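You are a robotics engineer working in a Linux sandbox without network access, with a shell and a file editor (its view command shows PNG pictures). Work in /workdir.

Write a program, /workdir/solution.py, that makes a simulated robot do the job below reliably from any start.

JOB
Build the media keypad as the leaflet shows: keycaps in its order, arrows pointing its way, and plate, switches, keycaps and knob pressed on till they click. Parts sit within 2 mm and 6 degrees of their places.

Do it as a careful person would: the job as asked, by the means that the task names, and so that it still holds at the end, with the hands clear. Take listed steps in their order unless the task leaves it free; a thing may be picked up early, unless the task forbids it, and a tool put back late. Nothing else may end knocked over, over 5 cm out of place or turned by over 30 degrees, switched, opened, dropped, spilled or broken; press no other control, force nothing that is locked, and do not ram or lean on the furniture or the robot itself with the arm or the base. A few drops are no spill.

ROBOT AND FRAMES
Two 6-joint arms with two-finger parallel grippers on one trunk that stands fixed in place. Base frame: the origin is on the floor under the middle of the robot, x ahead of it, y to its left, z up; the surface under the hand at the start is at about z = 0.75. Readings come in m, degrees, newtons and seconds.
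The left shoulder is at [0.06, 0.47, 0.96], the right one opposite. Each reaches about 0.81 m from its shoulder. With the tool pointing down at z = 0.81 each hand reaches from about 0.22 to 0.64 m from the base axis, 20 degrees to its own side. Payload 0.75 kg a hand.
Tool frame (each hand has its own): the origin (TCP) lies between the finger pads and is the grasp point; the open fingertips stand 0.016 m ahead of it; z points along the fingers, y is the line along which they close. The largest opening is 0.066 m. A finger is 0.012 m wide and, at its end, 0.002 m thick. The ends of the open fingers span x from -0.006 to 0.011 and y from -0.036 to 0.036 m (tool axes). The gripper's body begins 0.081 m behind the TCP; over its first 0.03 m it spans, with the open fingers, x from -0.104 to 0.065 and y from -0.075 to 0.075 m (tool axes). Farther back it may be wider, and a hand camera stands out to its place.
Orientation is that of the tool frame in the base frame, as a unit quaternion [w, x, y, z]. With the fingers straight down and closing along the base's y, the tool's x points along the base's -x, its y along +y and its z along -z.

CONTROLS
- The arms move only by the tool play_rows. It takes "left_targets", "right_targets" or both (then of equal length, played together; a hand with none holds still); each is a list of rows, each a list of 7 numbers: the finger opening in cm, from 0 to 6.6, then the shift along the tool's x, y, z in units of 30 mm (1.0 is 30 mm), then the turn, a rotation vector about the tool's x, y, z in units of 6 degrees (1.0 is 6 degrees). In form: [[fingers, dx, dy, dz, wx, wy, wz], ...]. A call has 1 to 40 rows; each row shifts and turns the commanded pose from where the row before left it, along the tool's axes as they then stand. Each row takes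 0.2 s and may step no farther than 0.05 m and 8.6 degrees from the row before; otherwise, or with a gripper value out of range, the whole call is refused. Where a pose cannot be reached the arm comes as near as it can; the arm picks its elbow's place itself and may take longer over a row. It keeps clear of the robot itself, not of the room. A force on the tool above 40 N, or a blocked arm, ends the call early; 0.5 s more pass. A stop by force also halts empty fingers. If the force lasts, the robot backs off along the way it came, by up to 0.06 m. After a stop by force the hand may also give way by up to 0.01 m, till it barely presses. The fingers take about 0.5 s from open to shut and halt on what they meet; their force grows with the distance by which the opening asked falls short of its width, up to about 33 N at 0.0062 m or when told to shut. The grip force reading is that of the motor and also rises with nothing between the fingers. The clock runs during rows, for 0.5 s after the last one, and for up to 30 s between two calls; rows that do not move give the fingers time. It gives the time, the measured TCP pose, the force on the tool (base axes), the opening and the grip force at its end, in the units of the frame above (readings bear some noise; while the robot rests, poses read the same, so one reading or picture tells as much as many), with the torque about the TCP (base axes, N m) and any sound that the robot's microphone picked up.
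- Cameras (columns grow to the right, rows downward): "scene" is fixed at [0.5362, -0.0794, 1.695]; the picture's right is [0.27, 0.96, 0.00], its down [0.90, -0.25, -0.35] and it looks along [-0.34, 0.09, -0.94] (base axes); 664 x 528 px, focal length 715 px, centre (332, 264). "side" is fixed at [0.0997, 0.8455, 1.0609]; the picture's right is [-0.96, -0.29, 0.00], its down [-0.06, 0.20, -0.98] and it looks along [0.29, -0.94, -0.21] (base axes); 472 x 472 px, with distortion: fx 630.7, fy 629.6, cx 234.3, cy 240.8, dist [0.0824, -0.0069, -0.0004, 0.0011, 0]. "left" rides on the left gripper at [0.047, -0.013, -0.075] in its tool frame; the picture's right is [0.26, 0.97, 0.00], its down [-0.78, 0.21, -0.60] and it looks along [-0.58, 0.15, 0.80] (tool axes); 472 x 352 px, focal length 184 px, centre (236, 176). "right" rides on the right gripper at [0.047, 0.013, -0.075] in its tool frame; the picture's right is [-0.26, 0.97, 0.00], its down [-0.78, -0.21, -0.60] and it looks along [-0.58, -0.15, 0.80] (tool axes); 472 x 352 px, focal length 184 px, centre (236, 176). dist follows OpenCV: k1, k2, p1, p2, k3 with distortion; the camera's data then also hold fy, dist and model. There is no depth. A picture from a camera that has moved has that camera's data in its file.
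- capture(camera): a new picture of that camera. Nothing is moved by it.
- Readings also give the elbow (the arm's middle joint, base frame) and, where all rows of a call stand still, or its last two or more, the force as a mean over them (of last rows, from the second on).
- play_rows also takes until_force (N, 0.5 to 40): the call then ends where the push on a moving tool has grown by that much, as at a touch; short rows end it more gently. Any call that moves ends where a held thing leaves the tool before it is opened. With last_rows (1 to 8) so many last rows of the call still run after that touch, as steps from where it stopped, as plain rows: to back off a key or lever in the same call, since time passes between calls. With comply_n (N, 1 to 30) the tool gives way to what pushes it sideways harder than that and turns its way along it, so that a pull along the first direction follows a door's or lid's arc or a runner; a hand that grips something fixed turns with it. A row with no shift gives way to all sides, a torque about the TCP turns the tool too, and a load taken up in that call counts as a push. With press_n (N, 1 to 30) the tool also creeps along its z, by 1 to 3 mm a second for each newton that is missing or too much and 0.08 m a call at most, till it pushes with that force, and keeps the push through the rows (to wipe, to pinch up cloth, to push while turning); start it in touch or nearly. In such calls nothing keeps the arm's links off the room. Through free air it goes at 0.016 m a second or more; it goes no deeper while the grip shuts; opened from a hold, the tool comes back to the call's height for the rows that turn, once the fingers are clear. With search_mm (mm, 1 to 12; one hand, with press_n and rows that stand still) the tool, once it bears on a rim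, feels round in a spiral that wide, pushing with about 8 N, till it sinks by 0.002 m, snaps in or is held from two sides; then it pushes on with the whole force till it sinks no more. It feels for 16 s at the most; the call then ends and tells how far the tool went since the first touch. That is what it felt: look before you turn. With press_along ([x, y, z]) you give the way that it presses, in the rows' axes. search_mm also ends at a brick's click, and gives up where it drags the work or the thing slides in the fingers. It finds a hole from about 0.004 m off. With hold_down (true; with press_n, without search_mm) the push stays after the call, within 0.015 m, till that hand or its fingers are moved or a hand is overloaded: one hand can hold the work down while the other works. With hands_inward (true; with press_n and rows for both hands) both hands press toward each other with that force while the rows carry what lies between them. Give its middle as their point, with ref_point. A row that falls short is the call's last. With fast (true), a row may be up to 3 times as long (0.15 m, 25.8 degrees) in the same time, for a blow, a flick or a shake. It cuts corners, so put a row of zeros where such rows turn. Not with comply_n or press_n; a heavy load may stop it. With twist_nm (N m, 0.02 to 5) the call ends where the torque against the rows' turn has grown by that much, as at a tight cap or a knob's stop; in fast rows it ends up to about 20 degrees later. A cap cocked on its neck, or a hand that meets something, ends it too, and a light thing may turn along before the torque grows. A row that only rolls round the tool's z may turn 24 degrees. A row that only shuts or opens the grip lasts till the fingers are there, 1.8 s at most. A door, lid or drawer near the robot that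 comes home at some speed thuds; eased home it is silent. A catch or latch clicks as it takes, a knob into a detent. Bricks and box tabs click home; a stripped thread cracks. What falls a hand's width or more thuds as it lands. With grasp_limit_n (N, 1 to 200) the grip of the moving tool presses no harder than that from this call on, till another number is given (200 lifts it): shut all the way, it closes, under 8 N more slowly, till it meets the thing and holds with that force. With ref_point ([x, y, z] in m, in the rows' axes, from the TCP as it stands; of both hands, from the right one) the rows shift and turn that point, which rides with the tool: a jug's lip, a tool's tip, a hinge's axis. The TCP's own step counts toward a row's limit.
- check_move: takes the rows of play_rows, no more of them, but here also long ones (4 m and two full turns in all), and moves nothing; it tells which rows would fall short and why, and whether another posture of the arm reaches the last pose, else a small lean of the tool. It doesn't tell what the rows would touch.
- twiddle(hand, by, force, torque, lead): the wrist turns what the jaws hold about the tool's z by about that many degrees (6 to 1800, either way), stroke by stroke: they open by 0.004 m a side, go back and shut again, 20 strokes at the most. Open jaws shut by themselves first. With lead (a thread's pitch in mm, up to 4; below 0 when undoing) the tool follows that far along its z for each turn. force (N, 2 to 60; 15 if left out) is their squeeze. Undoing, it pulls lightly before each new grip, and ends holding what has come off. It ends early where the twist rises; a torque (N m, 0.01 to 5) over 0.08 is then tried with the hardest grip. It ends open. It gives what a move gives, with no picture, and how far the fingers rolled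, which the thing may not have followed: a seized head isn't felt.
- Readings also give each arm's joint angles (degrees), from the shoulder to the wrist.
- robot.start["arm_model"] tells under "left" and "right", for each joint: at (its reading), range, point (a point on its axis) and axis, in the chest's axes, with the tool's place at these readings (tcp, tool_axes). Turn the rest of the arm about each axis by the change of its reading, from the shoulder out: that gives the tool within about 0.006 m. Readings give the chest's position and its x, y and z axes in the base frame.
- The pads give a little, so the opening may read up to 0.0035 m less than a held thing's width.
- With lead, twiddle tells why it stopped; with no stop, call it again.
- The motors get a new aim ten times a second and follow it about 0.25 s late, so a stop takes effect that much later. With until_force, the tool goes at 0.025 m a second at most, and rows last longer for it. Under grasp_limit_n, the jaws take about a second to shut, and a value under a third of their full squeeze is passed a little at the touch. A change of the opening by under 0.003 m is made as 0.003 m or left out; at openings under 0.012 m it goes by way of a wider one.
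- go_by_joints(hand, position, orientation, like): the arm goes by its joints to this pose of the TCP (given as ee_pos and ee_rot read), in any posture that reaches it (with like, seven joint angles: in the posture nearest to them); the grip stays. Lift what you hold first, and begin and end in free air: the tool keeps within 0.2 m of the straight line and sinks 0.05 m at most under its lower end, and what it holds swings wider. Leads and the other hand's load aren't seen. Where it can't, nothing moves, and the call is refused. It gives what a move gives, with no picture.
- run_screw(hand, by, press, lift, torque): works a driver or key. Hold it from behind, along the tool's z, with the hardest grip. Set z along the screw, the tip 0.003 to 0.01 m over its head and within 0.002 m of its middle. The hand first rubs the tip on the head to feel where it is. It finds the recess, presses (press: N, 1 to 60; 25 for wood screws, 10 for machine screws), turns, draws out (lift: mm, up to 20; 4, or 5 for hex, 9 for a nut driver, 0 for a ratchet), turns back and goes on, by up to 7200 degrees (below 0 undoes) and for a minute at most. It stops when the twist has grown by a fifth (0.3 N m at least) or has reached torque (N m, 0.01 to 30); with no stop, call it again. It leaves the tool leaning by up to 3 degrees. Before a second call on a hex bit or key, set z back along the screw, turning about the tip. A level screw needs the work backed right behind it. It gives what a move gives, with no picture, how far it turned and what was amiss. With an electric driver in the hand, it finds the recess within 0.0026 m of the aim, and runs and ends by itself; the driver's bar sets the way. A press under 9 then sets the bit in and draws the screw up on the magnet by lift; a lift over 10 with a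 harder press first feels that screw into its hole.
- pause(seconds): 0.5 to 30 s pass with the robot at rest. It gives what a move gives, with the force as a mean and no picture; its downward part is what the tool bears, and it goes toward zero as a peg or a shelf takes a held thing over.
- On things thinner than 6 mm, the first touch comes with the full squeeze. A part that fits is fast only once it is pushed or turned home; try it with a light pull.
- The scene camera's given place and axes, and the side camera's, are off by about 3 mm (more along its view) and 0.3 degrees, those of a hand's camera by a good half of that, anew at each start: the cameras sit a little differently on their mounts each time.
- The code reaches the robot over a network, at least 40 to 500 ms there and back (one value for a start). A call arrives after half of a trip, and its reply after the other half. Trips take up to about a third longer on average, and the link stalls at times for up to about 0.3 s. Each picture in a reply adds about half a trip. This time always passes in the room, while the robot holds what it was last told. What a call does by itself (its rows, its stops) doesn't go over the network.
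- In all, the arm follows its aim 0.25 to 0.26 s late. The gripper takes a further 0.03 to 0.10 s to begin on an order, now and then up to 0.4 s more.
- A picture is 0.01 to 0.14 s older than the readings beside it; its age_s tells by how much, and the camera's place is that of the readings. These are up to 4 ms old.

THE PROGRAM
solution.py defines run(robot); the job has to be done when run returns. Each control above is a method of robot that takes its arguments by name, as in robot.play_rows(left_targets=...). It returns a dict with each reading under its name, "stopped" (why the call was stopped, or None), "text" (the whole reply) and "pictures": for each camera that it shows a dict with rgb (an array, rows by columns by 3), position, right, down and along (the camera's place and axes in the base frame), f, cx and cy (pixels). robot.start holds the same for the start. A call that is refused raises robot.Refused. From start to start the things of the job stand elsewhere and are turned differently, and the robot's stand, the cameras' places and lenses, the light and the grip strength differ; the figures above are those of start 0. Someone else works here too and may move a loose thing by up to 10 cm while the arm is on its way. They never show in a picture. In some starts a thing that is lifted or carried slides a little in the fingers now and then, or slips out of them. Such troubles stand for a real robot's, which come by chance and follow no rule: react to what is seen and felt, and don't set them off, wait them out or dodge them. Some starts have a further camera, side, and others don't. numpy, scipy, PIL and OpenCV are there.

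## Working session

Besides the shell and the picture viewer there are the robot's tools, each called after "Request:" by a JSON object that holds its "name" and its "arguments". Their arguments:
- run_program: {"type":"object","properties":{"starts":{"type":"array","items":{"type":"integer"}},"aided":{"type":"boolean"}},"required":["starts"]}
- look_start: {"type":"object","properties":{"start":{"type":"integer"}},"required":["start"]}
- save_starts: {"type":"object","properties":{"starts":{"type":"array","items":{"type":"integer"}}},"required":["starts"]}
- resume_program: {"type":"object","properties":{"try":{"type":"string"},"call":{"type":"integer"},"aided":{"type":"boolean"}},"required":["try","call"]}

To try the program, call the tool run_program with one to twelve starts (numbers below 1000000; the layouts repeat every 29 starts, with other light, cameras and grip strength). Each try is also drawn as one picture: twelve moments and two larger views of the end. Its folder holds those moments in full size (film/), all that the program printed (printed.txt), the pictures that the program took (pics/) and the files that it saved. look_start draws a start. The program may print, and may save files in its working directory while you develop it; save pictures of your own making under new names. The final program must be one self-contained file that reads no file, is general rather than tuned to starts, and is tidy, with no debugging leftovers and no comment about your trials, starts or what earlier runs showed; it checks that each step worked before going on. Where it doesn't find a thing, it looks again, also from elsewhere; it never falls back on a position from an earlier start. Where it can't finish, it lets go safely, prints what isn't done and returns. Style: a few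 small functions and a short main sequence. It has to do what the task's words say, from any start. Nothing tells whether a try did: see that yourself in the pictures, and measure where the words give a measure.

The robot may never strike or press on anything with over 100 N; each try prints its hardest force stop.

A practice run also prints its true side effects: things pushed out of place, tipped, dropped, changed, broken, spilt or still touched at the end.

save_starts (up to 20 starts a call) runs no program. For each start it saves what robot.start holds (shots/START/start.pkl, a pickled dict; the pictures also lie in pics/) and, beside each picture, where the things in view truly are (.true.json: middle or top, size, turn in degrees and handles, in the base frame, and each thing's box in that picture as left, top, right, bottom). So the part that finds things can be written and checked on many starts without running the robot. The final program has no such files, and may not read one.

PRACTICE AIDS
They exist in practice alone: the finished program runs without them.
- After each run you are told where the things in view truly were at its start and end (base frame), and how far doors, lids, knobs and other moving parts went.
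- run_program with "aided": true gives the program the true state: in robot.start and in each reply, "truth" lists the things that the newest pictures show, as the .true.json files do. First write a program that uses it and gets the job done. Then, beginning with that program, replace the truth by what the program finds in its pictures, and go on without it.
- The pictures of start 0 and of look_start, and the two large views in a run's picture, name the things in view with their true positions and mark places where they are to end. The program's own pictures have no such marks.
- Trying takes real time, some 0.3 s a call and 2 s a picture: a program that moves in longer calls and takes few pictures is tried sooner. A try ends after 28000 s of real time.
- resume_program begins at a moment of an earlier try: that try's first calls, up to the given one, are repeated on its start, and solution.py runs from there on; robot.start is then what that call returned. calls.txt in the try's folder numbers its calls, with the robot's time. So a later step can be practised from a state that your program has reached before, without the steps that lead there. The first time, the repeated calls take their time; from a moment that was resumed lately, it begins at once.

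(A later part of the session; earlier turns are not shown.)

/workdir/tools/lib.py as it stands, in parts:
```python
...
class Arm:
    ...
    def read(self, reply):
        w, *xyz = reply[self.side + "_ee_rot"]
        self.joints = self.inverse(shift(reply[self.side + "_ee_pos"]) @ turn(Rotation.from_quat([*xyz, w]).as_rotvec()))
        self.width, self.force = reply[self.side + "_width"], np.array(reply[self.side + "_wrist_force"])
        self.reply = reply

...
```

```bash
cd /workdir && cat src/h_parts.py src/i_bench.py
```

```text
# ---------------------------------------------------------------- recognising small parts

def to_segment(points, a, b):
    """The squared distance from the segment between a and b."""
    x, y, (dx, dy) = points[..., 0] - a[0], points[..., 1] - a[1], b - a
    share = np.clip((x * dx + y * dy) / (dx * dx + dy * dy + 1e-9), 0, 1)
    return (x - share * dx) ** 2 + (y - share * dy) ** 2


def find_paints(view, board):
    """Notes for each pixel how likely it shows each of PAINTS, and any thing at all. The mat sets the white balance."""
    level = np.log(view.image + 5)
    hue = level[..., ::2] - level[..., 1:2]
    spots = view.project(carry(board, at_height(np.mgrid[-285:286:5, -95:96:5].reshape(2, -1).T, 0)))
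    on_mat = sample(hue, spots)[(sample(view.open, spots) > 0.99) & (sample(view.image, spots).max(1) < 245)]
    mat = MINT
    for spread in (0.15, 0.08, 0.04):
        weights = np.exp(-((on_mat - mat) ** 2).sum(1) / spread ** 2 / 2)
        mat = (weights @ on_mat + 1e-3 * MINT) / (weights.sum() + 1e-3)
    hue -= (mat - MINT).astype(np.float32)
    depth = np.linalg.norm(hue, axis=2)
    misfit = [to_segment(hue, 0.55 * np.float32(full), 4 * np.float32(full)) / (0.04 + 0.14 * depth) ** 2 for full in HUES.values()]
    misfit += [(depth / 0.065) ** 2, np.minimum(to_segment(hue, MINT, WOOD), to_segment(hue, WOOD, PLYWOOD)) / 0.05 ** 2]
    *hues, grey, ground = np.exp(-np.minimum(misfit, 50) / 2).astype(np.float32)
    light = level.mean(2)
    light -= cv2.blur(light * ground, (45, 45)) / (cv2.blur(ground, (45, 45)) + 1e-9)
    pale, dark, lit = 1 / (1 + np.exp([-5 * (light + 0.8), 6 * (light + 0.5), -8 * (light + 0.65)]))
    scale = view.open / (sum(hues) + grey + ground + 0.03)
    view.shares = np.dstack([*hues, grey * pale, grey * dark + ground * (1 - lit), ground * lit]) * scale[..., None]
    view.cover = (sum(hues) + grey) * scale


def likeness(view, skin, poses):
    """For each pose, the area (mm²) on which the picture shows the part's paints rather than the ground."""
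    placed = (inv(view.pose) @ poses).astype(np.float32)
    facing = np.maximum(-np.einsum("ni,nij->nj", unit(placed[:, :3, 3]), placed[:, :3, :3]) @ skin[:, 3:6].T, 0)
    rows, columns, count = view.shares.shape
    column, row = np.moveaxis(view.pixels(carry(placed, skin[:, :3])).astype(np.int32), -1, 0)
    cell = (row.clip(0, rows - 1) * columns + column.clip(0, columns - 1)) * count
    return (facing * (view.shares.take(cell + skin[:, 6].astype(int)) - view.shares.take(cell + count - 1))).sum(1)


def off_board(board, points):
    """How far (mm) the points lie outside the board's outline."""
    return (abs(carry(inv(board), points)[..., :2]) / MM - [295, 105]).max(-1)


def floor_under(board, points):
    return board[2, 3] - (off_board(board, points) > 2) * (MAT_Z - TABLE_Z)


def grounded(kind, poses, floor):
    """These poses, raised or lowered till the part stands on the floor."""
    return shift(np.multiply.outer(floor - carry(poses, kind.corners)[..., 2].min(-1), Z)) @ poses


def lying(kind, board, rest, guesses):
    """Poses of a part that rests at this tilt, for rows of x, y, yaw and lean about x and y."""
    points = guesses[:, :3] * [1, 1, 0]
    poses = turn(guesses[:, [3, 4, 2]] * [1, 1, 0]) @ about(Z, guesses[:, 2]) @ about(Y, rest * DEG)
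    poses[:, :3, 3] = points - poses[:, :3, 2] * kind.middle * MM
    return grounded(kind, poses, floor_under(board, points))


def search(views, board, point, kind, rest, leaning, random):
    """The likeliest pose near the point for a part that lies at this tilt, or leans from there."""
    skin = kind.skin[::5] * [1, 1, 1, 5, 5, 5, 1]
    spread = np.array([5 * MM, 5 * MM, 2, 0.45 * leaning, 0.45 * leaning])
    best = np.array([[*point[:2], 0, 0, 0]])
    for count, keep in ((600, 24), (300, 12), (200, 8), (150, 5), (100, 1)):
        guesses = np.vstack([best, np.resize(best, (count, 5)) + random.normal(size=(count, 5)) * spread])
        poses = lying(kind, board, rest, guesses)
        in_edge = abs(off_board(board, centre(kind, poses)) - 4) < 2 - leaning
        scores = np.mean([likeness(view, skin, poses) for view in views], 0) - 0.5 * (gap(guesses, point) / MM) ** 2
        scores -= 999 * (in_edge | (np.hypot(*guesses[:, 3:].T) > 55 * DEG))
        best = guesses[np.argsort(-scores)[:keep]]
        spread = np.minimum(spread * 0.55, [2 * MM, 2 * MM, 0.3, 0.2, 0.2])
    return lying(kind, board, rest, best)[0]


def centre(kind, pose):
    return carry(pose, kind.middle * MM * Z)


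def mark_contrast(views, kind, poses):
    """How clearly (-1 to 1) the pictures show the part's mark, for each alias of its pose in them."""
    points, normal, paints = kind.marked[:, :3], unit(kind.marked[0, 3:6]), kind.marked[:, 6]
    mark = paints != paints[0]
    total, weight = 0, 0.5
    for view, pose in zip(views, poses):
        pixels = view.project(carry(pose @ kind.aliases, points))
        inked = np.log(sample(view.image, pixels) + 5) @ INKS[PAINTS[int(paints[mark][0])]]
        step = inked[:, mark].mean(1) - inked[:, ~mark].mean(1)
        facing = rotate(pose @ kind.aliases, normal) @ unit(view.pose[:3, 3] - centre(kind, pose))
        facing = np.clip(facing - 0.3, 0, 1) * sample(view.open, pixels).mean(1) ** 4
        total, weight = total + facing * np.tanh(2.5 * (step - 0.22)), weight + facing
    return total / weight


def fit_part(views, kind, guess, leaning):
    """Refines the pose by the part's edges, with each view a little off; gives how well it explains them, and the pose."""
    middle = shift(centre(kind, guess))
    spread = np.r_[np.array([6, 6, 6] if leaning else [1, 1, 6]) * DEG, np.tile([1.8, 1.8, 0.4], len(views)) * MM]
    poses = lambda x: shift(x[3:].reshape(-1, 3)) @ middle @ turn(x[:3]) @ inv(middle) @ guess
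    place = lambda x: inv([view.pose for view in views]) @ poses(x)
    sights = [(view, kind.edges) for view in views]
    x, _ = align(sights, place, spread, (4, 3, 2))
    guess = guess @ kind.aliases[np.argmax(mark_contrast(views, kind, poses(x)))]
    x, quality = align(sights, place, spread, (2, 1.5), x)
    paints = np.mean([likeness(view, kind.skin, pose[None]) for view, pose in zip(views, poses(x))])
    pose = moved_to(poses(x)[0], poses(x)[:, :3, 3].mean(0))
    looks = paints / 700 + 0.2 * mark_contrast(views, kind, poses(x))[0]
    return quality + looks - 0.17 * leaning + 0.05 * upright(pose) - 0.07 * (kind is SWITCH), pose


def upright(pose):
    return tilt_of(pose) < 15 * DEG


def readings(views, board, point, kinds):
    """What may lie at the point: rows of score, kind and pose."""
    paints = np.mean([paints_at(view, point + np.mgrid[-8:9:2, -8:9:2, 0:1].reshape(3, -1).T * MM) for view in views], 0)
    found, random = [], np.random.default_rng(0)
    for kind in kinds:
        for rest, leaning in 2 * [(rest, False) for rest in kind.rests] + 3 * [(0, True), (0, True), (kind.rests[-1], True)] + [(kind.rests[1], True)]:
            if resemblance(kind, paints) > 0.3:
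                score, pose = fit_part(views, kind, search(views, board, point, kind, rest, leaning, random), leaning)
                found.append((score, kind, grounded(kind, pose, floor_under(board, centre(kind, pose)))))
    return found


def propped_readings(views, board, point, kind):
    """Like `readings`, for a keycap that leans on the rack or on a stand."""
    found, spots = [], [spot for spot in board @ WALL_SPOTS if gap(spot[:3, 3], point) < 10 * MM]
    for spot, tilt, back in itertools.product(spots, (100, 115, 130, 145), (0, 2.5)):
        guess = spot @ shift(-back * MM * X) @ about(Y, tilt * DEG) @ shift(-kind.middle * MM * Z)
        score, pose = fit_part(views, kind, grounded(kind, guess, MAT_Z), True)
        found.append((score + 0.19, kind, grounded(kind, pose, MAT_Z)))
    return found


def paints_at(view, points):
    column, row = view.project(points).astype(int).clip(0, np.array(view.open.shape[::-1]) - 1).T
    return view.shares[row, column].mean(0)


def resemblance(kind, paints):
    """How well (0 to 1) a mix of paints suits this kind of part."""
    own = np.bincount(kind.skin[:, 6].astype(int), minlength=len(PAINTS)) / len(kind.skin)
    return np.sqrt(own * paints / (paints[:-1].sum() + 1e-3)).sum()


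# ---------------------------------------------------------------- what lies where

@dataclass(eq=False)
class Big:
    """One of the long parts. Its frame lies in the middle of its underside."""
    name: str
    edges: np.ndarray
    blocks: list            # outlines and their heights
    width: float
    hold: float             # the height of the fingertips on it
    height: float           # at which it lies over the mat at first
    handle: tuple = None    # x, width and hold of a bit by which it can be lifted from above, however it lies
    pose: np.ndarray = None
    home: np.ndarray = None
    lost: bool = False      # whether it may no longer lie at its pose

    @property
    def corners(self):
        return at_height(along_outline(oblong(160, self.width), 8), 0)

    def paint_in(self, view, board):
        """How likely each pixel shows the part's colour."""
        find_paints(view, board)
        green = view.shares[..., PAINTS.index("green")]
        rack = view.covered_by(carry(board, at_height(RACK, 6.2)))
        return green if self.edges is CIRCUIT_EDGES else (view.cover - green) * (1 - rack)

    def painted(self, view, paint, pose):
        inside = at_height(along_outline(oblong(150, 36), 5), np.median(self.edges[:, 2]) / MM)
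        return sample(paint, view.project(carry(pose, inside))).mean()

    def on_stands(self):
        return (self.home is not None and gap(self.pose[:3, 3], self.home[:3, 3]) < 20 * MM
                and abs(carry(inv(self.home) @ self.pose, self.corners)[:, 2]).max() < 4 * MM)

    def lies_at(self, places):
        ends = at_height(oblong(146, 24), 0)
        return np.linalg.norm(carry(places, ends) - carry(self.pose, ends), axis=-1).max(-1).min() < 3.7 * MM


@dataclass(eq=False)
class Thing:
    """A loose small part; its kind and pose are known once it has been looked at closely."""
    point: np.ndarray
    paints: np.ndarray
    kind: Kind = None
    pose: np.ndarray = None

    def block(self):
        if self.pose is None:
            return shift(self.point), disc(21), 9
        corners = carry(self.pose, self.kind.corners) / MM
        return np.eye(4), cv2.convexHull(corners[:, :2].astype(np.float32))[:, 0], corners[:, 2].max()


class Bench:
    """The robot's two arms, and what it knows of the things before it."""

    def __init__(self, robot):
        self.robot = robot
        self.arms = self.left, self.right = Arm(robot, "left"), Arm(robot, "right")
        self.plate = Big("plate", PLATE_EDGES, [(oblong(160, 46), 5)], 46, 0.3, 8, (69.7, 20.3, 1))
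        self.circuit = Big("circuit board", CIRCUIT_EDGES, [(oblong(154, 40), 1.6), (disc(16, KNOB_X), 20)], 40, -3.5, 8,
                           (KNOB_X, 12, 2.6))
        self.keypad = Big("case", CASE_EDGES, [(oblong(160, 46), 14), (oblong(66, 34), 19), (oblong(150, 4), 25)], 46, 4, 0)
        self.big, self.loose, self.first_view = [self.plate, self.circuit, self.keypad], [], None
        self.wary, self.tips = False, 0     # whether a part may have fallen on the keypad, and how often that was tilted

    def relief(self, without=None, fixed_only=False):
        blocks = [(self.board, oblong(590, 210), 0), (self.board, RACK, 6.2),
                  (np.eye(4), oblong(354, 2000), 850),                          # the robot's stand
                  (self.leaflet, oblong(1200, 300, 0, 178), 25),                # tools beside the leaflet
                  (self.leaflet, oblong(320, 300, -460, -60), 40)]              # the dish
        blocks += [(self.board, stand, 8) for stand in STANDS]
        blocks += [(part.pose, *block) for part in self.big if part is not without for block in part.blocks]
        blocks += [thing.block() for thing in self.loose if thing is not without and not fixed_only]
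        return Relief(self.board, self.leaflet, blocks)

    def over_rack(self, point):
        return bool((abs(carry(inv(self.board), point)[:2] / MM - RACK.mean(0)) < np.ptp(RACK, axis=0) / 2 + 3).all())

    def sort_out(self, view):
        """Keeps the paints over the bare mat or table, bright ones over the dark rack, and those that stand out from the floor."""
        pixels = np.stack(np.meshgrid(*[np.arange(size) + 0.5 for size in view.open.shape[::-1]]), -1)
        x, y, _ = np.moveaxis(carry(inv(self.leaflet), view.hits(pixels, TABLE_Z)) / MM, -1, 0)
        fixed, behind = self.relief(fixed_only=True), np.zeros(x.shape)
        for level in MAT_Z + np.array([2, 6, 12, 18, 24, 31, 38]) * MM:
            points = view.hits(pixels, level)
            top = fixed.tops(points, [2])[0]
            behind = np.maximum(behind, (top - MAT_Z) * (top > level) * (points[..., 0] > 0.185))
        low = (x > -295) & (x < 385) & (y > -300) & (y < np.where(abs(x) < 216, -1, 25)) & (behind < 7 * MM)
        bare, past_edge = low & (behind == 0), np.maximum(x - TABLE_CORNER[0], TABLE_CORNER[1] - y) + 3
        find_paints(view, self.board)
        floor = ((past_edge > 0) * view.open)[..., None]
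        usual = cv2.blur(view.shares * floor, (61, 61)) / (cv2.blur(floor, (61, 61))[..., None] + 1e-6)
        view.shares = np.maximum(view.shares - floor * usual, 0)
        view.shares[..., :-1] *= low[..., None]
        view.shares[~bare, -3:-1] = view.shares[~bare, -3:-1] ** 3 * [1, 0]
        cover = np.where(bare & (past_edge < 0), view.cover, view.shares[..., :-1].sum(2) * (past_edge < 4))
        view.cover = np.clip(2.5 * cover - 1.25, 0, 1)
        return view

    def note_loose(self, view, near=None, steepest=42 * DEG):
        """Brings the list of loose parts up to date with this view. Around `near` it adds none that may be mere glare."""
        steep = lambda point: unit(view.pose[:3, 3] - point)[2] > np.cos(steepest)
        patch = np.mgrid[-4:5:2, -4:5:2, 0:1].reshape(3, -1).T * MM
        self.sort_out(view)
        self.loose = [thing for thing in self.loose
                      if not (steep(thing.point) and paints_at(view, thing.point + patch)[-1] > 0.9)]
        frame = self.board @ shift([20 * MM, 0, 5 * MM])
        cover, grid = top_view(view, view.cover, frame, (0.36, 0.17), 1.5 * MM)
        cover = cv2.GaussianBlur(cover, (0, 0), 3)
        cover -= np.maximum(*[cv2.morphologyEx(cover, cv2.MORPH_OPEN, np.ones(line)) for line in ((1, 41), (41, 1))])
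        for peak in sorted(peaks(cover, 4, 0.23), key=lambda peak: -cover[peak]):
            point = carry(frame, [*grid[peak], 0])
            paints = paints_at(view, point + patch)
            point = view.hits(view.project(point), floor_under(self.board, point) + 6 * MM)
            wanted = near is None or gap(point, near) < 50 * MM and paints[PAINTS.index("white")] < 0.8 * paints[:-1].sum()
            if wanted and steep(point) and all(gap(point, thing.point) > 13 * MM for thing in self.loose):
                self.loose.append(Thing(point, paints))
        return view

    def spot_big(self, view, part):
        """The two likeliest poses of a long part in a picture from afar; a lost one may lean."""
        paint = part.paint_in(view, self.board)
        if part.lost and view.changed is not None:
            paint = np.maximum(view.changed * (paint + 1), 2 * paint * view.covered_by(carry(part.pose, part.corners)))
        homes = [other.home for other in self.big if other is not part and other.pose is not None and not other.lost and other.on_stands()]

        def worth(fit):
            pose, quality = fit
            own = part.home is not None and gap(pose[:3, 3], part.home[:3, 3]) < 12 * MM
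            taken = any(gap(pose[:3, 3], home[:3, 3]) < 40 * MM for home in homes)
            edge_on = pose[:3, 2] @ unit(view.pose[:3, 3] - pose[:3, 3]) < 0.2
            odd = np.clip((off_board(self.board, pose[:3, 3]) + 15) / 100, 0, 0.3) + 0.09 * tilt_of(pose) + edge_on
            return quality + 0.3 * part.painted(view, paint, pose) + 0.15 * own - 0.3 * taken - odd

        rolls, give = ((-45, -22, 0, 22, 45), 5) if part.lost else ((0,), 0.1)
        guesses = [guess for roll in rolls for guess in spot_long_part(view, paint, self.board, part.edges, part.height, roll * DEG)]
        fits = [refine([view], part.edges, guess, (2, 2, 0.1, give, give, 1.5), (3, 2, 1.5)) for guess in guesses]
        best, *others = [pose for pose, _ in sorted(fits, key=worth, reverse=True)]
        return best, max(others, key=lambda pose: gap(pose[:3, 3], best[:3, 3]) > 15 * MM or abs(pose[:3, 0] @ best[:3, 0]) < 0.95)

    def scene(self):
        view = View(self.robot.capture(camera="scene")["pictures"]["scene"])
        self.first_view = self.first_view or view
        change = np.log((view.image + 20) / (self.first_view.image + 20))
        view.changed = np.clip(np.linalg.norm(change - np.median(change, (0, 1)), axis=2) / 0.15 - 0.5, 0, 1)
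        return view

    def park(self, *arms):
        for arm in arms:
            drawn_in, parked = parking(arm)
            if not np.allclose(arm.joints, parked, atol=4 * DEG):
                travel(arm, arm.true_pose(drawn_in), self.relief())
                arm.swing(parked)

    def use(self, arm):
        """Takes the other arm out of this one's way, and this one back from its side."""
        self.park(self.left if arm is self.right else self.right)
        drawn_in, parked = parking(arm)
        if np.allclose(arm.joints, parked, atol=4 * DEG):
            arm.swing(drawn_in)
        return arm

    def survey(self):
        self.park(*self.arms)
        self.loose = []
        return self.note_loose(self.scene(), steepest=70 * DEG)

    def get_ready(self):
        """Finds the board and the things on it, and calibrates both arms against them."""
        for arm in self.arms:
            for joints in parking(arm):
                arm.swing(joints)
        view = self.scene()
        self.board, quality = find_board(view)
        if quality < 0.25:
            raise Trouble("the project board is not to be seen")
        self.leaflet = find_leaflet(view, self.board)
        self.plate.home, self.circuit.home = self.board @ shift(np.array([[-195, -45, 8], [-195, 45, 8]]) * MM)
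        for part in self.big:
            part.pose, _ = self.spot_big(view, part)
        self.note_loose(view, steepest=70 * DEG)
        for arm in (self.right, self.left):
            calibrate(self.use(arm), self.board, [(part.edges, part.pose) for part in self.big])
```

```bash
cd /workdir && python3 - <<'E'
import glob,re,collections
import numpy as np
rows=[]
for f in sorted(glob.glob('runs/*/out.txt')):
    n=int(f.split('/')[1][:3])
    if n<75: continue
    L=open(f).read().split('\n')
    cur=None
    for i,l in enumerate(L):
        if '> inspect' in l: cur=[]
        m=re.match(r'\s+pic(\d+) (\w+)\s+(-?[\d.]+) T(\d+)',l)
        if m and cur is not None: cur.append((int(m[1]),m[2],float(m[3])))
        m=re.match(r'\s+< Thing\((.*?) \[(.*?)\] T(\d+)\) True',l)
        if m and cur:
            last=cur[-1][0]; s=max(c[2] for c in cur if c[0]==last)
            # outcome: next trouble within 14 lines
            nxt=' '.join(x.strip() for x in L[i+1:i+14] if 'TROUBLE' in x)
            rows.append((s,m[1],m[3],f.split('/')[1],m[2],nxt[:70])); cur=None
print(len(rows))
S=np.array([r[0] for r in rows]); print(np.histogram(S,np.arange(.3,1.6,.05)))
for r in sorted(rows):
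    if r[0]<0.62: print(r)
E
```

```text
2061
(array([  6,  58,  56,  19,  36,  45,  54,  61,  68, 131, 186, 228, 246,
       148, 109, 119, 103,  67,  64,  76,  96,  79,   6,   0,   0]), array([0.3 , 0.35, 0.4 , 0.45, 0.5 , 0.55, 0.6 , 0.65, 0.7 , 0.75, 0.8 ,
       0.85, 0.9 , 0.95, 1.  , 1.05, 1.1 , 1.15, 1.2 , 1.25, 1.3 , 1.35,
       1.4 , 1.45, 1.5 , 1.55]))
(0.3, 'white keycap', '99', '082_start451', '196. -75. 758.', '')
(0.31, 'white keycap', '100', '082_start451', '196. -76. 758.', '')
(0.31, 'white keycap', '100', '082_start451', '196. -91. 759.', '')
(0.32, 'white keycap', '179', '100_start506', '330. -50. 766.', '')
(0.32, 'white keycap', '179', '100_start509', '280.   9. 772.', '')
(0.33, 'white keycap', '179', '100_start503', '284.  30. 766.', '')
(0.35, 'white keycap', '179', '085_start464', ' 285. -162.  766.', '')
(0.35, 'white keycap', '179', '085_start464', ' 286. -161.  766.', '')
(0.35, 'white keycap', '179', '085_start464', ' 287. -161.  766.', '')
(0.35, 'white keycap', '179', '088_start461', '441. 108. 766.', '')
(0.35, 'white keycap', '179', '098_start490', '436.  59. 766.', '')
(0.35, 'white keycap', '179', '098_start490', '437.  95. 766.', '')
(0.35, 'white keycap', '179', '100_start501', '267.   8. 772.', 'TROUBLE the white keycap is not in the left hand as it should be')
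(0.35, 'white keycap', '179', '100_start501', '268.   6. 766.', '')
(0.35, 'white keycap', '179', '100_start501', '268.   7. 766.', 'TROUBLE the white keycap is not in the right hand as it should be')
(0.35, 'white keycap', '179', '100_start501', '269.   7. 766.', 'TROUBLE the left arm was stopped: stopped in row 2 (left hand): the he')
(0.35, 'white keycap', '179', '100_start509', '280. -61. 772.', '')
(0.35, 'white keycap', '179', '100_start509', '282.  10. 766.', '')
(0.36, 'white keycap', '179', '085_start464', ' 286. -161.  766.', '')
(0.36, 'white keycap', '179', '085_start464', ' 287. -161.  766.', '')
(0.36, 'white keycap', '179', '100_start501', '269. -28. 766.', 'TROUBLE the white keycap is not in the right hand as it should be')
(0.36, 'white keycap', '179', '100_start501', '269. -30. 766.', 'TROUBLE the white keycap is not in the right hand as it should be')
(0.36, 'white keycap', '179', '100_start501', '270.   7. 766.', 'TROUBLE the white keycap is not in the left hand as it should be')
(0.36, 'white keycap', '179', '100_start504', '289. -33. 766.', '')
(0.36, 'white keycap', '179', '100_start506', '331. -87. 766.', '')
(0.36, 'white keycap', '179', '100_start507', '283.  -2. 772.', '')
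(0.36, 'white keycap', '179', '100_start508', '339.  60. 766.', '')
(0.36, 'white keycap', '179', '100_start508', '345.  24. 766.', '')
(0.36, 'white keycap', '179', '100_start509', '282.  10. 766.', '')
(0.37, 'white keycap', '104', '089_start471', '484. 318. 770.', '')
(0.37, 'white keycap', '179', '088_start461', '436.  35. 772.', '')
(0.37, 'white keycap', '179', '100_start506', '329. -52. 766.', '')
(0.37, 'white keycap', '179', '100_start509', '279. -63. 772.', '')
(0.37, 'white keycap', '179', '100_start509', '280. -62. 772.', '')
(0.38, 'switch', '103', '099_start494', '301.   2. 769.', '')
(0.38, 'switch', '145', '089_start467', ' 262. -105.  758.', '')
(0.38, 'white keycap', '0', '100_start504', ' 287. -106.  772.', '')
(0.38, 'white keycap', '179', '082_start444', ' 287. -161.  766.', '')
(0.38, 'white keycap', '179', '085_start464', ' 281. -160.  772.', '')
(0.38, 'white keycap', '179', '088_start461', '440.  73. 772.', '')
(0.38, 'white keycap', '179', '098_start485', '386. -99. 772.', '')
(0.38, 'white keycap', '179', '098_start488', '382. -55. 766.', '')
(0.38, 'white keycap', '179', '100_start502', ' 293. -155.  772.', '')
(0.38, 'white keycap', '179', '100_start504', '285. -69. 772.', '')
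(0.38, 'white keycap', '179', '100_start505', '329.  -2. 766.', 'TROUBLE the white keycap is not in the left hand as it should be')
(0.38, 'white keycap', '179', '100_start505', '331.  -2. 772.', 'TROUBLE the white keycap is not in the left hand as it should be')
(0.38, 'white keycap', '179', '100_start508', '341.  95. 766.', '')
(0.38, 'white keycap', '179', '100_start508', '345.  24. 766.', '')
(0.38, 'white keycap', '179', '100_start508', '345.  24. 766.', '')
(0.38, 'white keycap', '179', '100_start508', '345.  24. 766.', '')
(0.38, 'white keycap', '179', '100_start509', '283. -26. 766.', '')
(0.38, 'white keycap', '99', '082_start451', '197. -26. 758.', '')
(0.39, 'white keycap', '179', '088_start461', '442.  -5. 766.', '')
(0.39, 'white keycap', '179', '098_start487', ' 287. -157.  766.', '')
(0.39, 'white keycap', '179', '099_start496', '281.  -2. 766.', '')
(0.39, 'white keycap', '179', '099_start499', '286. -90. 772.', '')
(0.39, 'white keycap', '179', '100_start502', ' 298. -156.  766.', '')
(0.39, 'white keycap', '179', '100_start506', '328. -86. 766.', '')
(0.39, 'white keycap', '179', '100_start507', '287.  -4. 766.', '')
(0.39, 'white keycap', '179', '100_start508', '342.  97. 772.', '')
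(0.39, 'white keycap', '179', '100_start508', '345.  24. 766.', '')
(0.39, 'white keycap', '179', '100_start508', '345. -12. 766.', '')
(0.39, 'white keycap', '179', '100_start508', '346.  24. 766.', '')
(0.39, 'white keycap', '179', '100_start509', '284. -62. 766.', '')
(0.4, 'switch', '72', '082_start450', '365. 166. 769.', '')
(0.4, 'white keycap', '178', '098_start485', ' 391. -239.  766.', '')
(0.4, 'white keycap', '179', '098_start490', '436.  22. 766.', '')
(0.4, 'white keycap', '179', '099_start496', '286.  -3. 766.', '')
(0.4, 'white keycap', '179', '100_start501', '270. -65. 766.', '')
(0.4, 'white keycap', '179', '100_start505', '328. -39. 766.', 'TROUBLE the white keycap is not in the right hand as it should be')
(0.4, 'white keycap', '179', '100_start508', '344. -12. 766.', '')
(0.4, 'white keycap', '179', '100_start508', '345.  96. 766.', '')
(0.4, 'white keycap', '179', '100_start508', '345. -12. 766.', '')
(0.4, 'white keycap', '179', '100_start509', '280. -61. 772.', '')
(0.4, 'white keycap', '179', '100_start509', '283. -26. 766.', '')
(0.41, 'switch', '145', '100_start503', '380. 297. 769.', '')
(0.41, 'white keycap', '179', '098_start485', ' 384. -207.  766.', '')
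(0.41, 'white keycap', '179', '098_start485', ' 386. -173.  772.', '')
(0.41, 'white keycap', '179', '098_start488', '384. -91. 766.', '')
(0.41, 'white keycap', '179', '099_start499', ' 286. -159.  772.', '')
(0.41, 'white keycap', '179', '100_start505', '327. -39. 766.', 'TROUBLE the white keycap is not in the right hand as it should be')
(0.41, 'white keycap', '179', '100_start508', '343.  25. 772.', '')
(0.41, 'white keycap', '179', '100_start508', '343.  97. 772.', '')
(0.41, 'white keycap', '179', '100_start509', '283. -26. 766.', '')
(0.42, 'switch', '102', '099_start494', ' 222. -102.  757.', '')
(0.42, 'white keycap', '102', '089_start468', ' 359. -120.  770.', '')
(0.42, 'white keycap', '179', '082_start444', ' 282. -126.  772.', '')
(0.42, 'white keycap', '179', '098_start485', ' 385. -172.  772.', '')
(0.42, 'white keycap', '179', '098_start485', ' 386. -172.  772.', '')
(0.42, 'white keycap', '179', '098_start485', ' 389. -171.  766.', '')
(0.42, 'white keycap', '179', '098_start485', ' 389. -208.  766.', '')
(0.42, 'white keycap', '179', '098_start487', ' 283. -122.  772.', '')
(0.42, 'white keycap', '179', '098_start488', '381. -91. 772.', '')
(0.42, 'white keycap', '179', '098_start488', '384. -90. 766.', '')
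(0.42, 'white keycap', '179', '099_start496', '285.  68. 766.', '')
(0.42, 'white keycap', '179', '100_start501', '267. -28. 772.', '')
(0.42, 'white keycap', '179', '100_start501', '271. -65. 766.', 'TROUBLE the white keycap is not in the right hand as it should be')
(0.42, 'white keycap', '179', '100_start505', ' 335. -112.  766.', 'TROUBLE the white keycap is not in the right hand as it should be')
(0.42, 'white keycap', '179', '100_start508', '340.  95. 766.', '')
(0.42, 'white keycap', '179', '100_start508', '346. -12. 766.', '')
(0.42, 'white keycap', '179', '100_start508', '346. -12. 766.', '')
(0.42, 'white keycap', '179', '100_start508', '346. -12. 766.', '')
(0.42, 'white keycap', '179', '100_start509', '283. -62. 766.', '')
(0.43, 'switch', '102', '100_start508', '521. 178. 758.', '')
(0.43, 'switch', '104', '089_start467', ' 425. -112.  758.', '')
(0.43, 'white keycap', '179', '098_start485', ' 385. -173.  772.', '')
(0.43, 'white keycap', '179', '098_start485', ' 390. -171.  766.', '')
(0.43, 'white keycap', '179', '100_start505', ' 335. -112.  766.', 'TROUBLE the white keycap is not in the right hand as it should be')
(0.43, 'white keycap', '179', '100_start505', ' 335. -113.  766.', 'TROUBLE the white keycap is not in the right hand as it should be')
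(0.43, 'white keycap', '179', '100_start508', '346. -12. 766.', '')
(0.43, 'white keycap', '179', '100_start509', '280. -25. 772.', '')
(0.43, 'white keycap', '179', '100_start509', '280. -61. 772.', '')
(0.43, 'white keycap', '179', '100_start509', '281. -25. 772.', '')
(0.43, 'white keycap', '179', '100_start509', '282.  10. 766.', '')
(0.44, 'switch', '102', '082_start450', '519. 182. 757.', '')
(0.44, 'white keycap', '178', '098_start490', '442. -16. 766.', '')
(0.44, 'white keycap', '179', '100_start503', '287. 104. 766.', '')
(0.44, 'white keycap', '179', '100_start509', '281.   9. 766.', '')
(0.44, 'white keycap', '179', '100_start509', '284. -26. 766.', '')
(0.44, 'white keycap', '179', '100_start509', '286.  10. 772.', '')
(0.45, 'white keycap', '179', '100_start509', '284. -26. 766.', '')
(0.46, 'switch', '102', '085_start462', ' 399. -208.  757.', '')
(0.46, 'switch', '104', '081_start435', ' 357. -163.  769.', '')
(0.46, 'white keycap', '179', '100_start509', '280.  10. 772.', '')
(0.46, 'yellow keycap', '0', '100_start508', '427. 114. 766.', '')
(0.46, 'yellow keycap', '0', '100_start508', '427. 114. 766.', '')
(0.47, 'switch', '102', '085_start457', '261.  84. 757.', '')
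(0.47, 'switch', '102', '085_start464', '459. -41. 758.', '')
(0.47, 'switch', '103', '099_start494', ' 221. -196.  758.', '')
(0.47, 'white keycap', '179', '082_start444', '276. -54. 766.', '')
(0.48, 'switch', '102', '089_start467', '412. -24. 768.', '')
(0.48, 'white keycap', '103', '081_start439', '357. -98. 770.', '')
(0.49, 'switch', '102', '099_start499', ' 214. -158.  757.', '')
(0.49, 'switch', '103', '082_start442', '435. 173. 769.', '')
(0.49, 'switch', '103', '098_start491', ' 399. -211.  758.', '')
(0.49, 'switch', '145', '082_start445', '362.  69. 769.', '')
(0.49, 'switch', '145', '098_start487', ' 279. -259.  758.', '')
(0.49, 'switch', '72', '089_start470', '408.  -2. 769.', '')
(0.49, 'switch', '73', '099_start494', '376.  20. 769.', '')
(0.5, 'knob', '1', '082_start442', '425.  29. 769.', '')
(0.5, 'switch', '102', '089_start467', '472. -30. 757.', '')
(0.5, 'switch', '102', '100_start508', '521. 178. 757.', '')
(0.5, 'switch', '103', '081_start441', ' 214. -158.  758.', '')
(0.5, 'switch', '72', '099_start494', ' 353. -142.  769.', '')
(0.51, 'switch', '102', '100_start501', '228. 102. 768.', '')
(0.51, 'switch', '103', '081_start437', '269. -11. 758.', '')
(0.51, 'switch', '145', '099_start496', ' 251. -110.  758.', '')
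(0.51, 'switch', '145', '100_start503', '202. 306. 758.', '')
(0.51, 'switch', '71', '085_start455', ' 554. -111.  758.', '')
(0.51, 'switch', '73', '099_start494', '353.  15. 769.', '')
(0.51, 'white keycap', '111', '089_start474', '391. 461. 770.', '')
(0.52, 'green keycap', '106', '100_start505', '331.  42. 770.', '')
(0.52, 'switch', '0', '099_start494', '408.   5. 768.', '')
(0.52, 'switch', '102', '081_start436', ' 225. -107.  757.', '')
(0.52, 'switch', '102', '085_start458', ' 352. -119.  768.', '')
(0.52, 'switch', '102', '100_start508', '521. 178. 758.', '')
(0.52, 'switch', '103', '081_start436', '332.  -2. 769.', '')
(0.52, 'switch', '104', '099_start495', ' 273. -110.  758.', '')
(0.52, 'switch', '145', '081_start432', ' 524. -116.  758.', '')
(0.52, 'switch', '145', '081_start438', ' 255. -106.  758.', '')
(0.52, 'white keycap', '104', '099_start490', '449. 331. 770.', '')
(0.53, 'switch', '145', '081_start436', ' 216. -155.  758.', '')
(0.53, 'switch', '145', '082_start445', '207. 304. 758.', '')
(0.53, 'switch', '145', '089_start474', '369.  71. 769.', '')
(0.53, 'switch', '145', '099_start494', ' 214. -150.  758.', '')
(0.53, 'switch', '72', '099_start499', ' 331. -145.  769.', '')
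(0.53, 'switch', '72', '100_start503', '381. 300. 769.', '')
(0.53, 'switch', '73', '085_start457', '337. 188. 769.', '')
(0.53, 'white keycap', '107', '081_start432', '445. 334. 770.', '')
(0.53, 'yellow keycap', '99', '099_start493', '359. 127. 769.', '')
(0.54, 'switch', '0', '082_start447', ' 483. -103.  768.', '')
(0.54, 'switch', '145', '085_start461', ' 526. -109.  758.', '')
(0.54, 'switch', '145', '098_start484', '319. 240. 758.', '')
(0.54, 'switch', '72', '081_start432', '477.  -4. 769.', '')
(0.54, 'white keycap', '105', '085_start461', '451. 340. 770.', '')
(0.55, 'switch', '0', '099_start494', '299.   3. 768.', '')
(0.55, 'switch', '102', '081_start433', ' 393. -214.  757.', '')
(0.55, 'switch', '102', '081_start436', ' 225. -106.  757.', '')
(0.55, 'switch', '102', '098_start486', '257.  86. 757.', '')
(0.55, 'switch', '102', '099_start495', '271. -14. 757.', '')
(0.55, 'switch', '145', '081_start436', ' 216. -155.  758.', 'TROUBLE the switch is no longer where it was')
(0.55, 'switch', '145', '089_start474', '210. 301. 758.', '')
(0.55, 'switch', '72', '085_start464', ' 332. -170.  769.', '')
(0.56, 'switch', '103', '085_start465', '300.   8. 769.', '')
(0.56, 'switch', '103', '099_start496', ' 413. -118.  758.', '')
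(0.56, 'switch', '145', '085_start458', ' 282. -251.  758.', '')
(0.56, 'switch', '145', '099_start490', ' 527. -119.  758.', '')
(0.56, 'white keycap', '123', '082_start445', '289. -54. 770.', '')
(0.57, 'switch', '101', '099_start495', ' 387. -178.  757.', '')
(0.57, 'switch', '102', '098_start487', ' 329. -139.  768.', '')
(0.57, 'switch', '102', '100_start508', '521. 178. 757.', '')
(0.57, 'switch', '102', '100_start508', '521. 178. 757.', '')
(0.57, 'switch', '146', '098_start490', ' 528. -119.  758.', '')
(0.57, 'switch', '71', '098_start484', ' 555. -116.  758.', '')
(0.57, 'switch', '71', '098_start490', '607.  41. 758.', '')
(0.57, 'switch', '72', '081_start441', ' 330. -162.  769.', '')
(0.57, 'switch', '73', '085_start455', '428. -27. 769.', '')
(0.57, 'white keycap', '125', '081_start439', ' 341. -198.  770.', '')
(0.57, 'white keycap', '128', '089_start468', ' 342. -192.  771.', '')
(0.58, 'switch', '0', '099_start494', ' 339. -176.  768.', '')
(0.58, 'switch', '0', '099_start494', '273. 146. 768.', '')
(0.58, 'switch', '101', '082_start450', ' 363. -109.  757.', '')
(0.58, 'switch', '102', '081_start435', '462. -43. 758.', '')
(0.58, 'switch', '102', '082_start445', '354. 287. 769.', '')
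(0.58, 'switch', '103', '082_start442', '366. 125. 769.', '')
(0.58, 'switch', '103', '098_start484', '431. 130. 768.', '')
(0.58, 'switch', '146', '085_start455', '316. 244. 758.', '')
(0.58, 'switch', '72', '085_start459', '326. 101. 758.', '')
(0.58, 'white keycap', '105', '098_start484', '487. 344. 770.', '')
(0.58, 'white keycap', '106', '082_start442', ' 371. -163.  770.', '')
(0.59, 'green keycap', '123', '085_start463', '348. 336. 770.', '')
(0.59, 'green keycap', '140', '082_start447', '433. 341. 770.', '')
(0.59, 'knob', '90', '098_start481', ' 501. -111.  761.', '')
(0.59, 'switch', '102', '100_start508', '521. 178. 757.', '')
(0.59, 'switch', '102', '100_start508', '521. 178. 758.', '')
(0.59, 'switch', '103', '100_start507', '346. 143. 769.', '')
(0.59, 'switch', '145', '085_start465', ' 215. -145.  758.', '')
(0.59, 'switch', '72', '100_start507', '220.  15. 758.', '')
(0.59, 'switch', '73', '098_start484', '431. -33. 769.', '')
(0.59, 'white keycap', '124', '099_start497', ' 340. -185.  770.', '')
(0.6, 'knob', '89', '099_start488', '416.  26. 772.', '')
(0.6, 'switch', '0', '082_start442', '424. -17. 768.', '')
(0.6, 'switch', '0', '100_start506', '408. -63. 768.', '')
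(0.6, 'switch', '101', '081_start436', ' 223. -200.  757.', '')
(0.6, 'switch', '102', '089_start474', '351. 284. 768.', '')
(0.6, 'switch', '71', '082_start449', '353. 171. 769.', '')
(0.6, 'switch', '71', '098_start490', '607.  41. 758.', '')
(0.6, 'switch', '73', '099_start495', '392. -27. 769.', '')
(0.6, 'white keycap', '119', '082_start445', '270. 127. 770.', '')
(0.61, 'green keycap', '133', '082_start447', '433. 361. 770.', '')
(0.61, 'knob', '1', '082_start447', '376.  45. 769.', '')
(0.61, 'switch', '0', '082_start447', '375.  36. 768.', '')
(0.61, 'switch', '102', '089_start470', ' 214. -165.  757.', '')
(0.61, 'switch', '102', '100_start504', '290. 227. 768.', '')
(0.61, 'switch', '72', '100_start501', '348. 131. 769.', '')
(0.61, 'white keycap', '102', '098_start482', '312. -85. 770.', 'TROUBLE the white keycap is not in the right hand as it should be')
(0.61, 'white keycap', '105', '085_start455', '485. 348. 770.', '')
(0.61, 'white keycap', '124', '082_start445', '270. 128. 770.', '')
```

```bash
cd /workdir && cat src/b_shapes.py | sed -n 60,173p; cat tools/dv.py | head -40; ls runs/100_start501
```

```text
RACK = oblong(190, 28, 165, -55)
STANDS = [oblong(5.4, 34, x, y) for x, y in ((-257, -45), (-133, -45), (-245, 45), (-145, 45))]
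WALL_SPOTS = np.array([spot for outline in [RACK] + STANDS for spot in spots_along(outline)])
RACK_EDGES = np.vstack([rim(RACK, 6.2, 5)] + [rim(oblong(14.6, x=165 + 36 * i, y=-55), 6.2, 4) for i in range(-2, 3)])
KEY_X, KNOB_X = -16 + 19.05 * np.arange(-2, 3), 52
PIN_HOLES = [disc(4.3, x, corners=8) for x in (-73, 73)]
CASE_RIM = rim(oblong(159.5, 45.5), 13.4)
CASE_EDGES = np.vstack([CASE_RIM] + [rim(disc(5.3, x, y, 10), 19.2) for x in (-30, 30) for y in (-14, 14)])
CIRCUIT_EDGES = np.vstack([tinted(rim(oblong(154.3, 40.2), 1.6), [6, -5, 0])] + [rim(hole, 1.6) for hole in PIN_HOLES]
                          + [rim(oblong(*size, x), 1.6, 2) for x in KEY_X for size in ((3.2, 2.6), (12.7, 12.7), (15.3, 15.3))]
                          + [solid(oblong(12, x=KNOB_X), 1.6, oblong(12, x=KNOB_X), 8, 2)])
PLATE_EDGES = np.vstack([rim(outline, 5, 2.5) for outline in [oblong(160.3, 46.3), disc(17.8, KNOB_X)] + PIN_HOLES
                         + [oblong(14.05, x=x) for x in KEY_X]])

# Colours as (log red/green, log blue/green), measured from neutral grey.
MINT, WOOD, PLYWOOD = np.array([[-0.2, -0.06], [0.09, -0.24], [0.26, -0.42]])
HUES = dict(blue=(-0.45, 0.5), green=(-0.62, -0.5), yellow=(0.2, -0.95), red=(0.9, -0.05), orange=(0.68, -0.34))
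PAINTS = list(HUES) + ["white", "black", "ground"]
INKS = dict(white=(0.33, 0.33, 0.33), black=(-1, 0, 0), orange=(1, 0, -1))      # how a mark stands out in log red, green, blue


def within(outline, points):
    sides, offsets = np.roll(outline, -1, 0) - outline, points[:, None, :2] - outline
    return (sides[:, 0] * offsets[..., 1] >= sides[:, 1] * offsets[..., 0]).all(1)


def face(outline, z, up, paint, marks=(), spacing=1.0):
    """Rows of point, normal times area and paint for a level face that bears marks (outline, paint)."""
    grid = np.stack(np.meshgrid(*[np.arange(-11.5, 12) * spacing] * 2), -1).reshape(-1, 2)
    grid = grid[within(outline, grid)]
    paints = np.full(len(grid), PAINTS.index(paint))
    for shape, ink in marks:
        paints[within(shape, grid)] = PAINTS.index(ink)
    return np.c_[at_height(grid, z), np.tile(up * Z * spacing ** 2, (len(grid), 1)), paints]


def walls(lower, z0, upper, z1, paint):
    """Rows like those of `face`, for the walls between two outlines."""
    low, high, rows = at_height(lower, z0), at_height(upper, z1), []
    for i in range(len(low)):
        along, up = (low[i] - low[i - 1] + high[i] - high[i - 1]) / 2 / MM, (high[i] - low[i]) / MM
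        counts = [int(np.linalg.norm(side) / 1.3) + 1 for side in (along, up)]
        for u, v in itertools.product(*[(np.arange(count) + 0.5) / count for count in counts]):
            point = (1 - v) * (u * low[i] + (1 - u) * low[i - 1]) + v * (u * high[i] + (1 - u) * high[i - 1])
            rows.append([*point, *np.cross(along, up) / np.prod(counts), PAINTS.index(paint)])
    return np.array(rows)


def arrow(back, tip, half):
    return np.array([[back, -half], [tip, 0], [back, half]])[::1 if tip > back else -1]


@dataclass(eq=False)
class Kind:
    """A kind of small part. Its frame lies in the middle of its underside, with x toward the knob's end."""
    name: str
    edges: np.ndarray
    skin: np.ndarray
    marked: np.ndarray      # the face that bears its mark
    aliases: np.ndarray     # the turns of it that only the mark tells apart
    corners: np.ndarray
    width: float
    middle: float           # the height of its middle
    rests: tuple            # the tilts at which it lies still
    turns: int              # in how many ways it fits its place
    hold: float             # the height of the fingertips on it when it is fitted
    entry: float            # how far above its seat it meets the keypad
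    play: float             # how far from its seat it may look once it has entered
    seat: float             # the height of its seat over the underside of the case
    top: float              # the height of the face on which it may be pressed


PROPPED = 100               # the tilt of a keycap that stands on its side, which it does only against a wall


def keycap(colour, ink, symbol, turns):
    body = oblong(18.1), 0, oblong(15.6), 9
    top = face(body[2], 9, 1, colour, [(mark, ink) for mark in symbol])
    edges = [solid(*body, 1.5), rim(oblong(16), 0, 2.5, -Z), rim(disc(5.5, corners=8), 1, 1, -Z)]
    return Kind(colour + " keycap", np.vstack(edges + [rim(mark, 9, 1.5) for mark in symbol]),
                np.vstack([walls(*body, colour), face(body[0], 0, -1, colour), top]), top, QUARTER_TURNS[:4 // turns],
                np.vstack([at_height(*body[:2]), at_height(*body[2:])]), width=18, middle=4.5, rests=(0, PROPPED, 180),
                turns=turns, hold=2, entry=4.5, play=2.3, seat=31.1, top=9)


def key_switch():
    base, lid, stem = (oblong(12.6), 0, oblong(14.6), 5), (oblong(15.6), 5.2, oblong(13.2), 11.7), (oblong(4), 11.7, oblong(4), 15)
    top = face(lid[2], 11.7, 1, "white", [(oblong(6.2), "orange")])
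    edges = [solid(*lid, 1.5), rim(oblong(6.2), 11.8, 1.5), rim(base[0], 0, 1.5, -Z)]
    skin = [walls(*base, "black"), face(base[0], 0, -1, "black"), walls(*lid, "white"), walls(*stem, "orange"), top]
    corners = [at_height(*level) for level in (base[:2], lid[:2], lid[2:], (disc(4.2, corners=4), 15))]
    return Kind("switch", np.vstack(edges), np.vstack(skin), top, QUARTER_TURNS[:1], np.vstack(corners), width=15.6, middle=7,
                rests=(0, 73, 104, 146), turns=4, hold=7, entry=5, play=4.6, seat=20.6, top=12)


def knob():
    body = disc(22), 0, disc(22.1), 15.7
    underside = face(body[0], 0, -1, "yellow", [(disc(6.5), "black")], 1.5)
    skin = [walls(*body, "yellow"), face(body[2], 15.7, 1, "yellow", spacing=1.5), underside]
    return Kind("knob", np.vstack([solid(*body, 1.8, True), rim(disc(6.5, corners=10), 0, 1, -Z)]), np.vstack(skin), underside,
                np.array([np.eye(4), shift(15.7 * MM * Z) @ about(Y, np.pi)]),
                np.vstack([at_height(*body[:2]), at_height(*body[2:])]), width=22, middle=8, rests=(0, 90, 180),
                turns=24, hold=4, entry=12, play=5, seat=26.6, top=15.7)


SWITCH, KNOB = key_switch(), knob()
KEYCAPS = [keycap("blue", "white", [arrow(5.2, 0, 4.3), arrow(0, -5.2, 4.3)], 1),
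           keycap("green", "white", [arrow(-3.5, 4.7, 4.6)], 1),
           keycap("yellow", "black", [arrow(-5.2, 0, 4.3), arrow(0, 5.2, 4.3)], 1),
           keycap("white", "black", [oblong(7.2)], 4),
           keycap("red", "white", [disc(8)], 4)]
KINDS = [SWITCH, *KEYCAPS, KNOB]


from lib import *
import pickle,types,sys,time
from mont import mont
np.set_printoptions(precision=2,suppress=True,linewidth=170)
def arms(log):
    A={}
    for h in ('left','right'):
        A[h]=Arm(types.SimpleNamespace(start=log['start']),h); A[h].error=log['err'][h]
    return A
def bgr(v): return np.ascontiguousarray(v.image[...,::-1].clip(0,255).astype(np.uint8))
def zoom(pic,c,r,size):
    s=size/(2*r); M=np.array([[s,0,-s*(c[0]-.5-r)-.5],[0,s,-s*(c[1]-.5-r)-.5]])
    im=cv2.warpAffine(np.ascontiguousarray(pic[...,::-1]).clip(0,255).astype(np.uint8),M,(size,size),flags=cv2.INTER_CUBIC)
    return im,lambda p:(np.asarray(p)-c+r)*s
def dots(im,P,col=(255,0,255),r=1):
    for p in P: cv2.circle(im,(int(p[0]*8-4),int(p[1]*8-4)),r*8,col,-1,cv2.LINE_AA,3)
calls.txt
ck1045.pkl
ck1180.pkl
ck121.pkl
ck1306.pkl
ck1424.pkl
ck1550.pkl
ck1677.pkl
ck194.pkl
ck489.pkl
ck50.pkl
ck561.pkl
ck633.pkl
ck710.pkl
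ck742.pkl
ck767.pkl
ck80.pkl
ck810.pkl
ck849.pkl
ck892.pkl
ck924.pkl
film
film.png
out.txt
pics
pics.pkl
printed.txt
seats.pkl
solution.py
```

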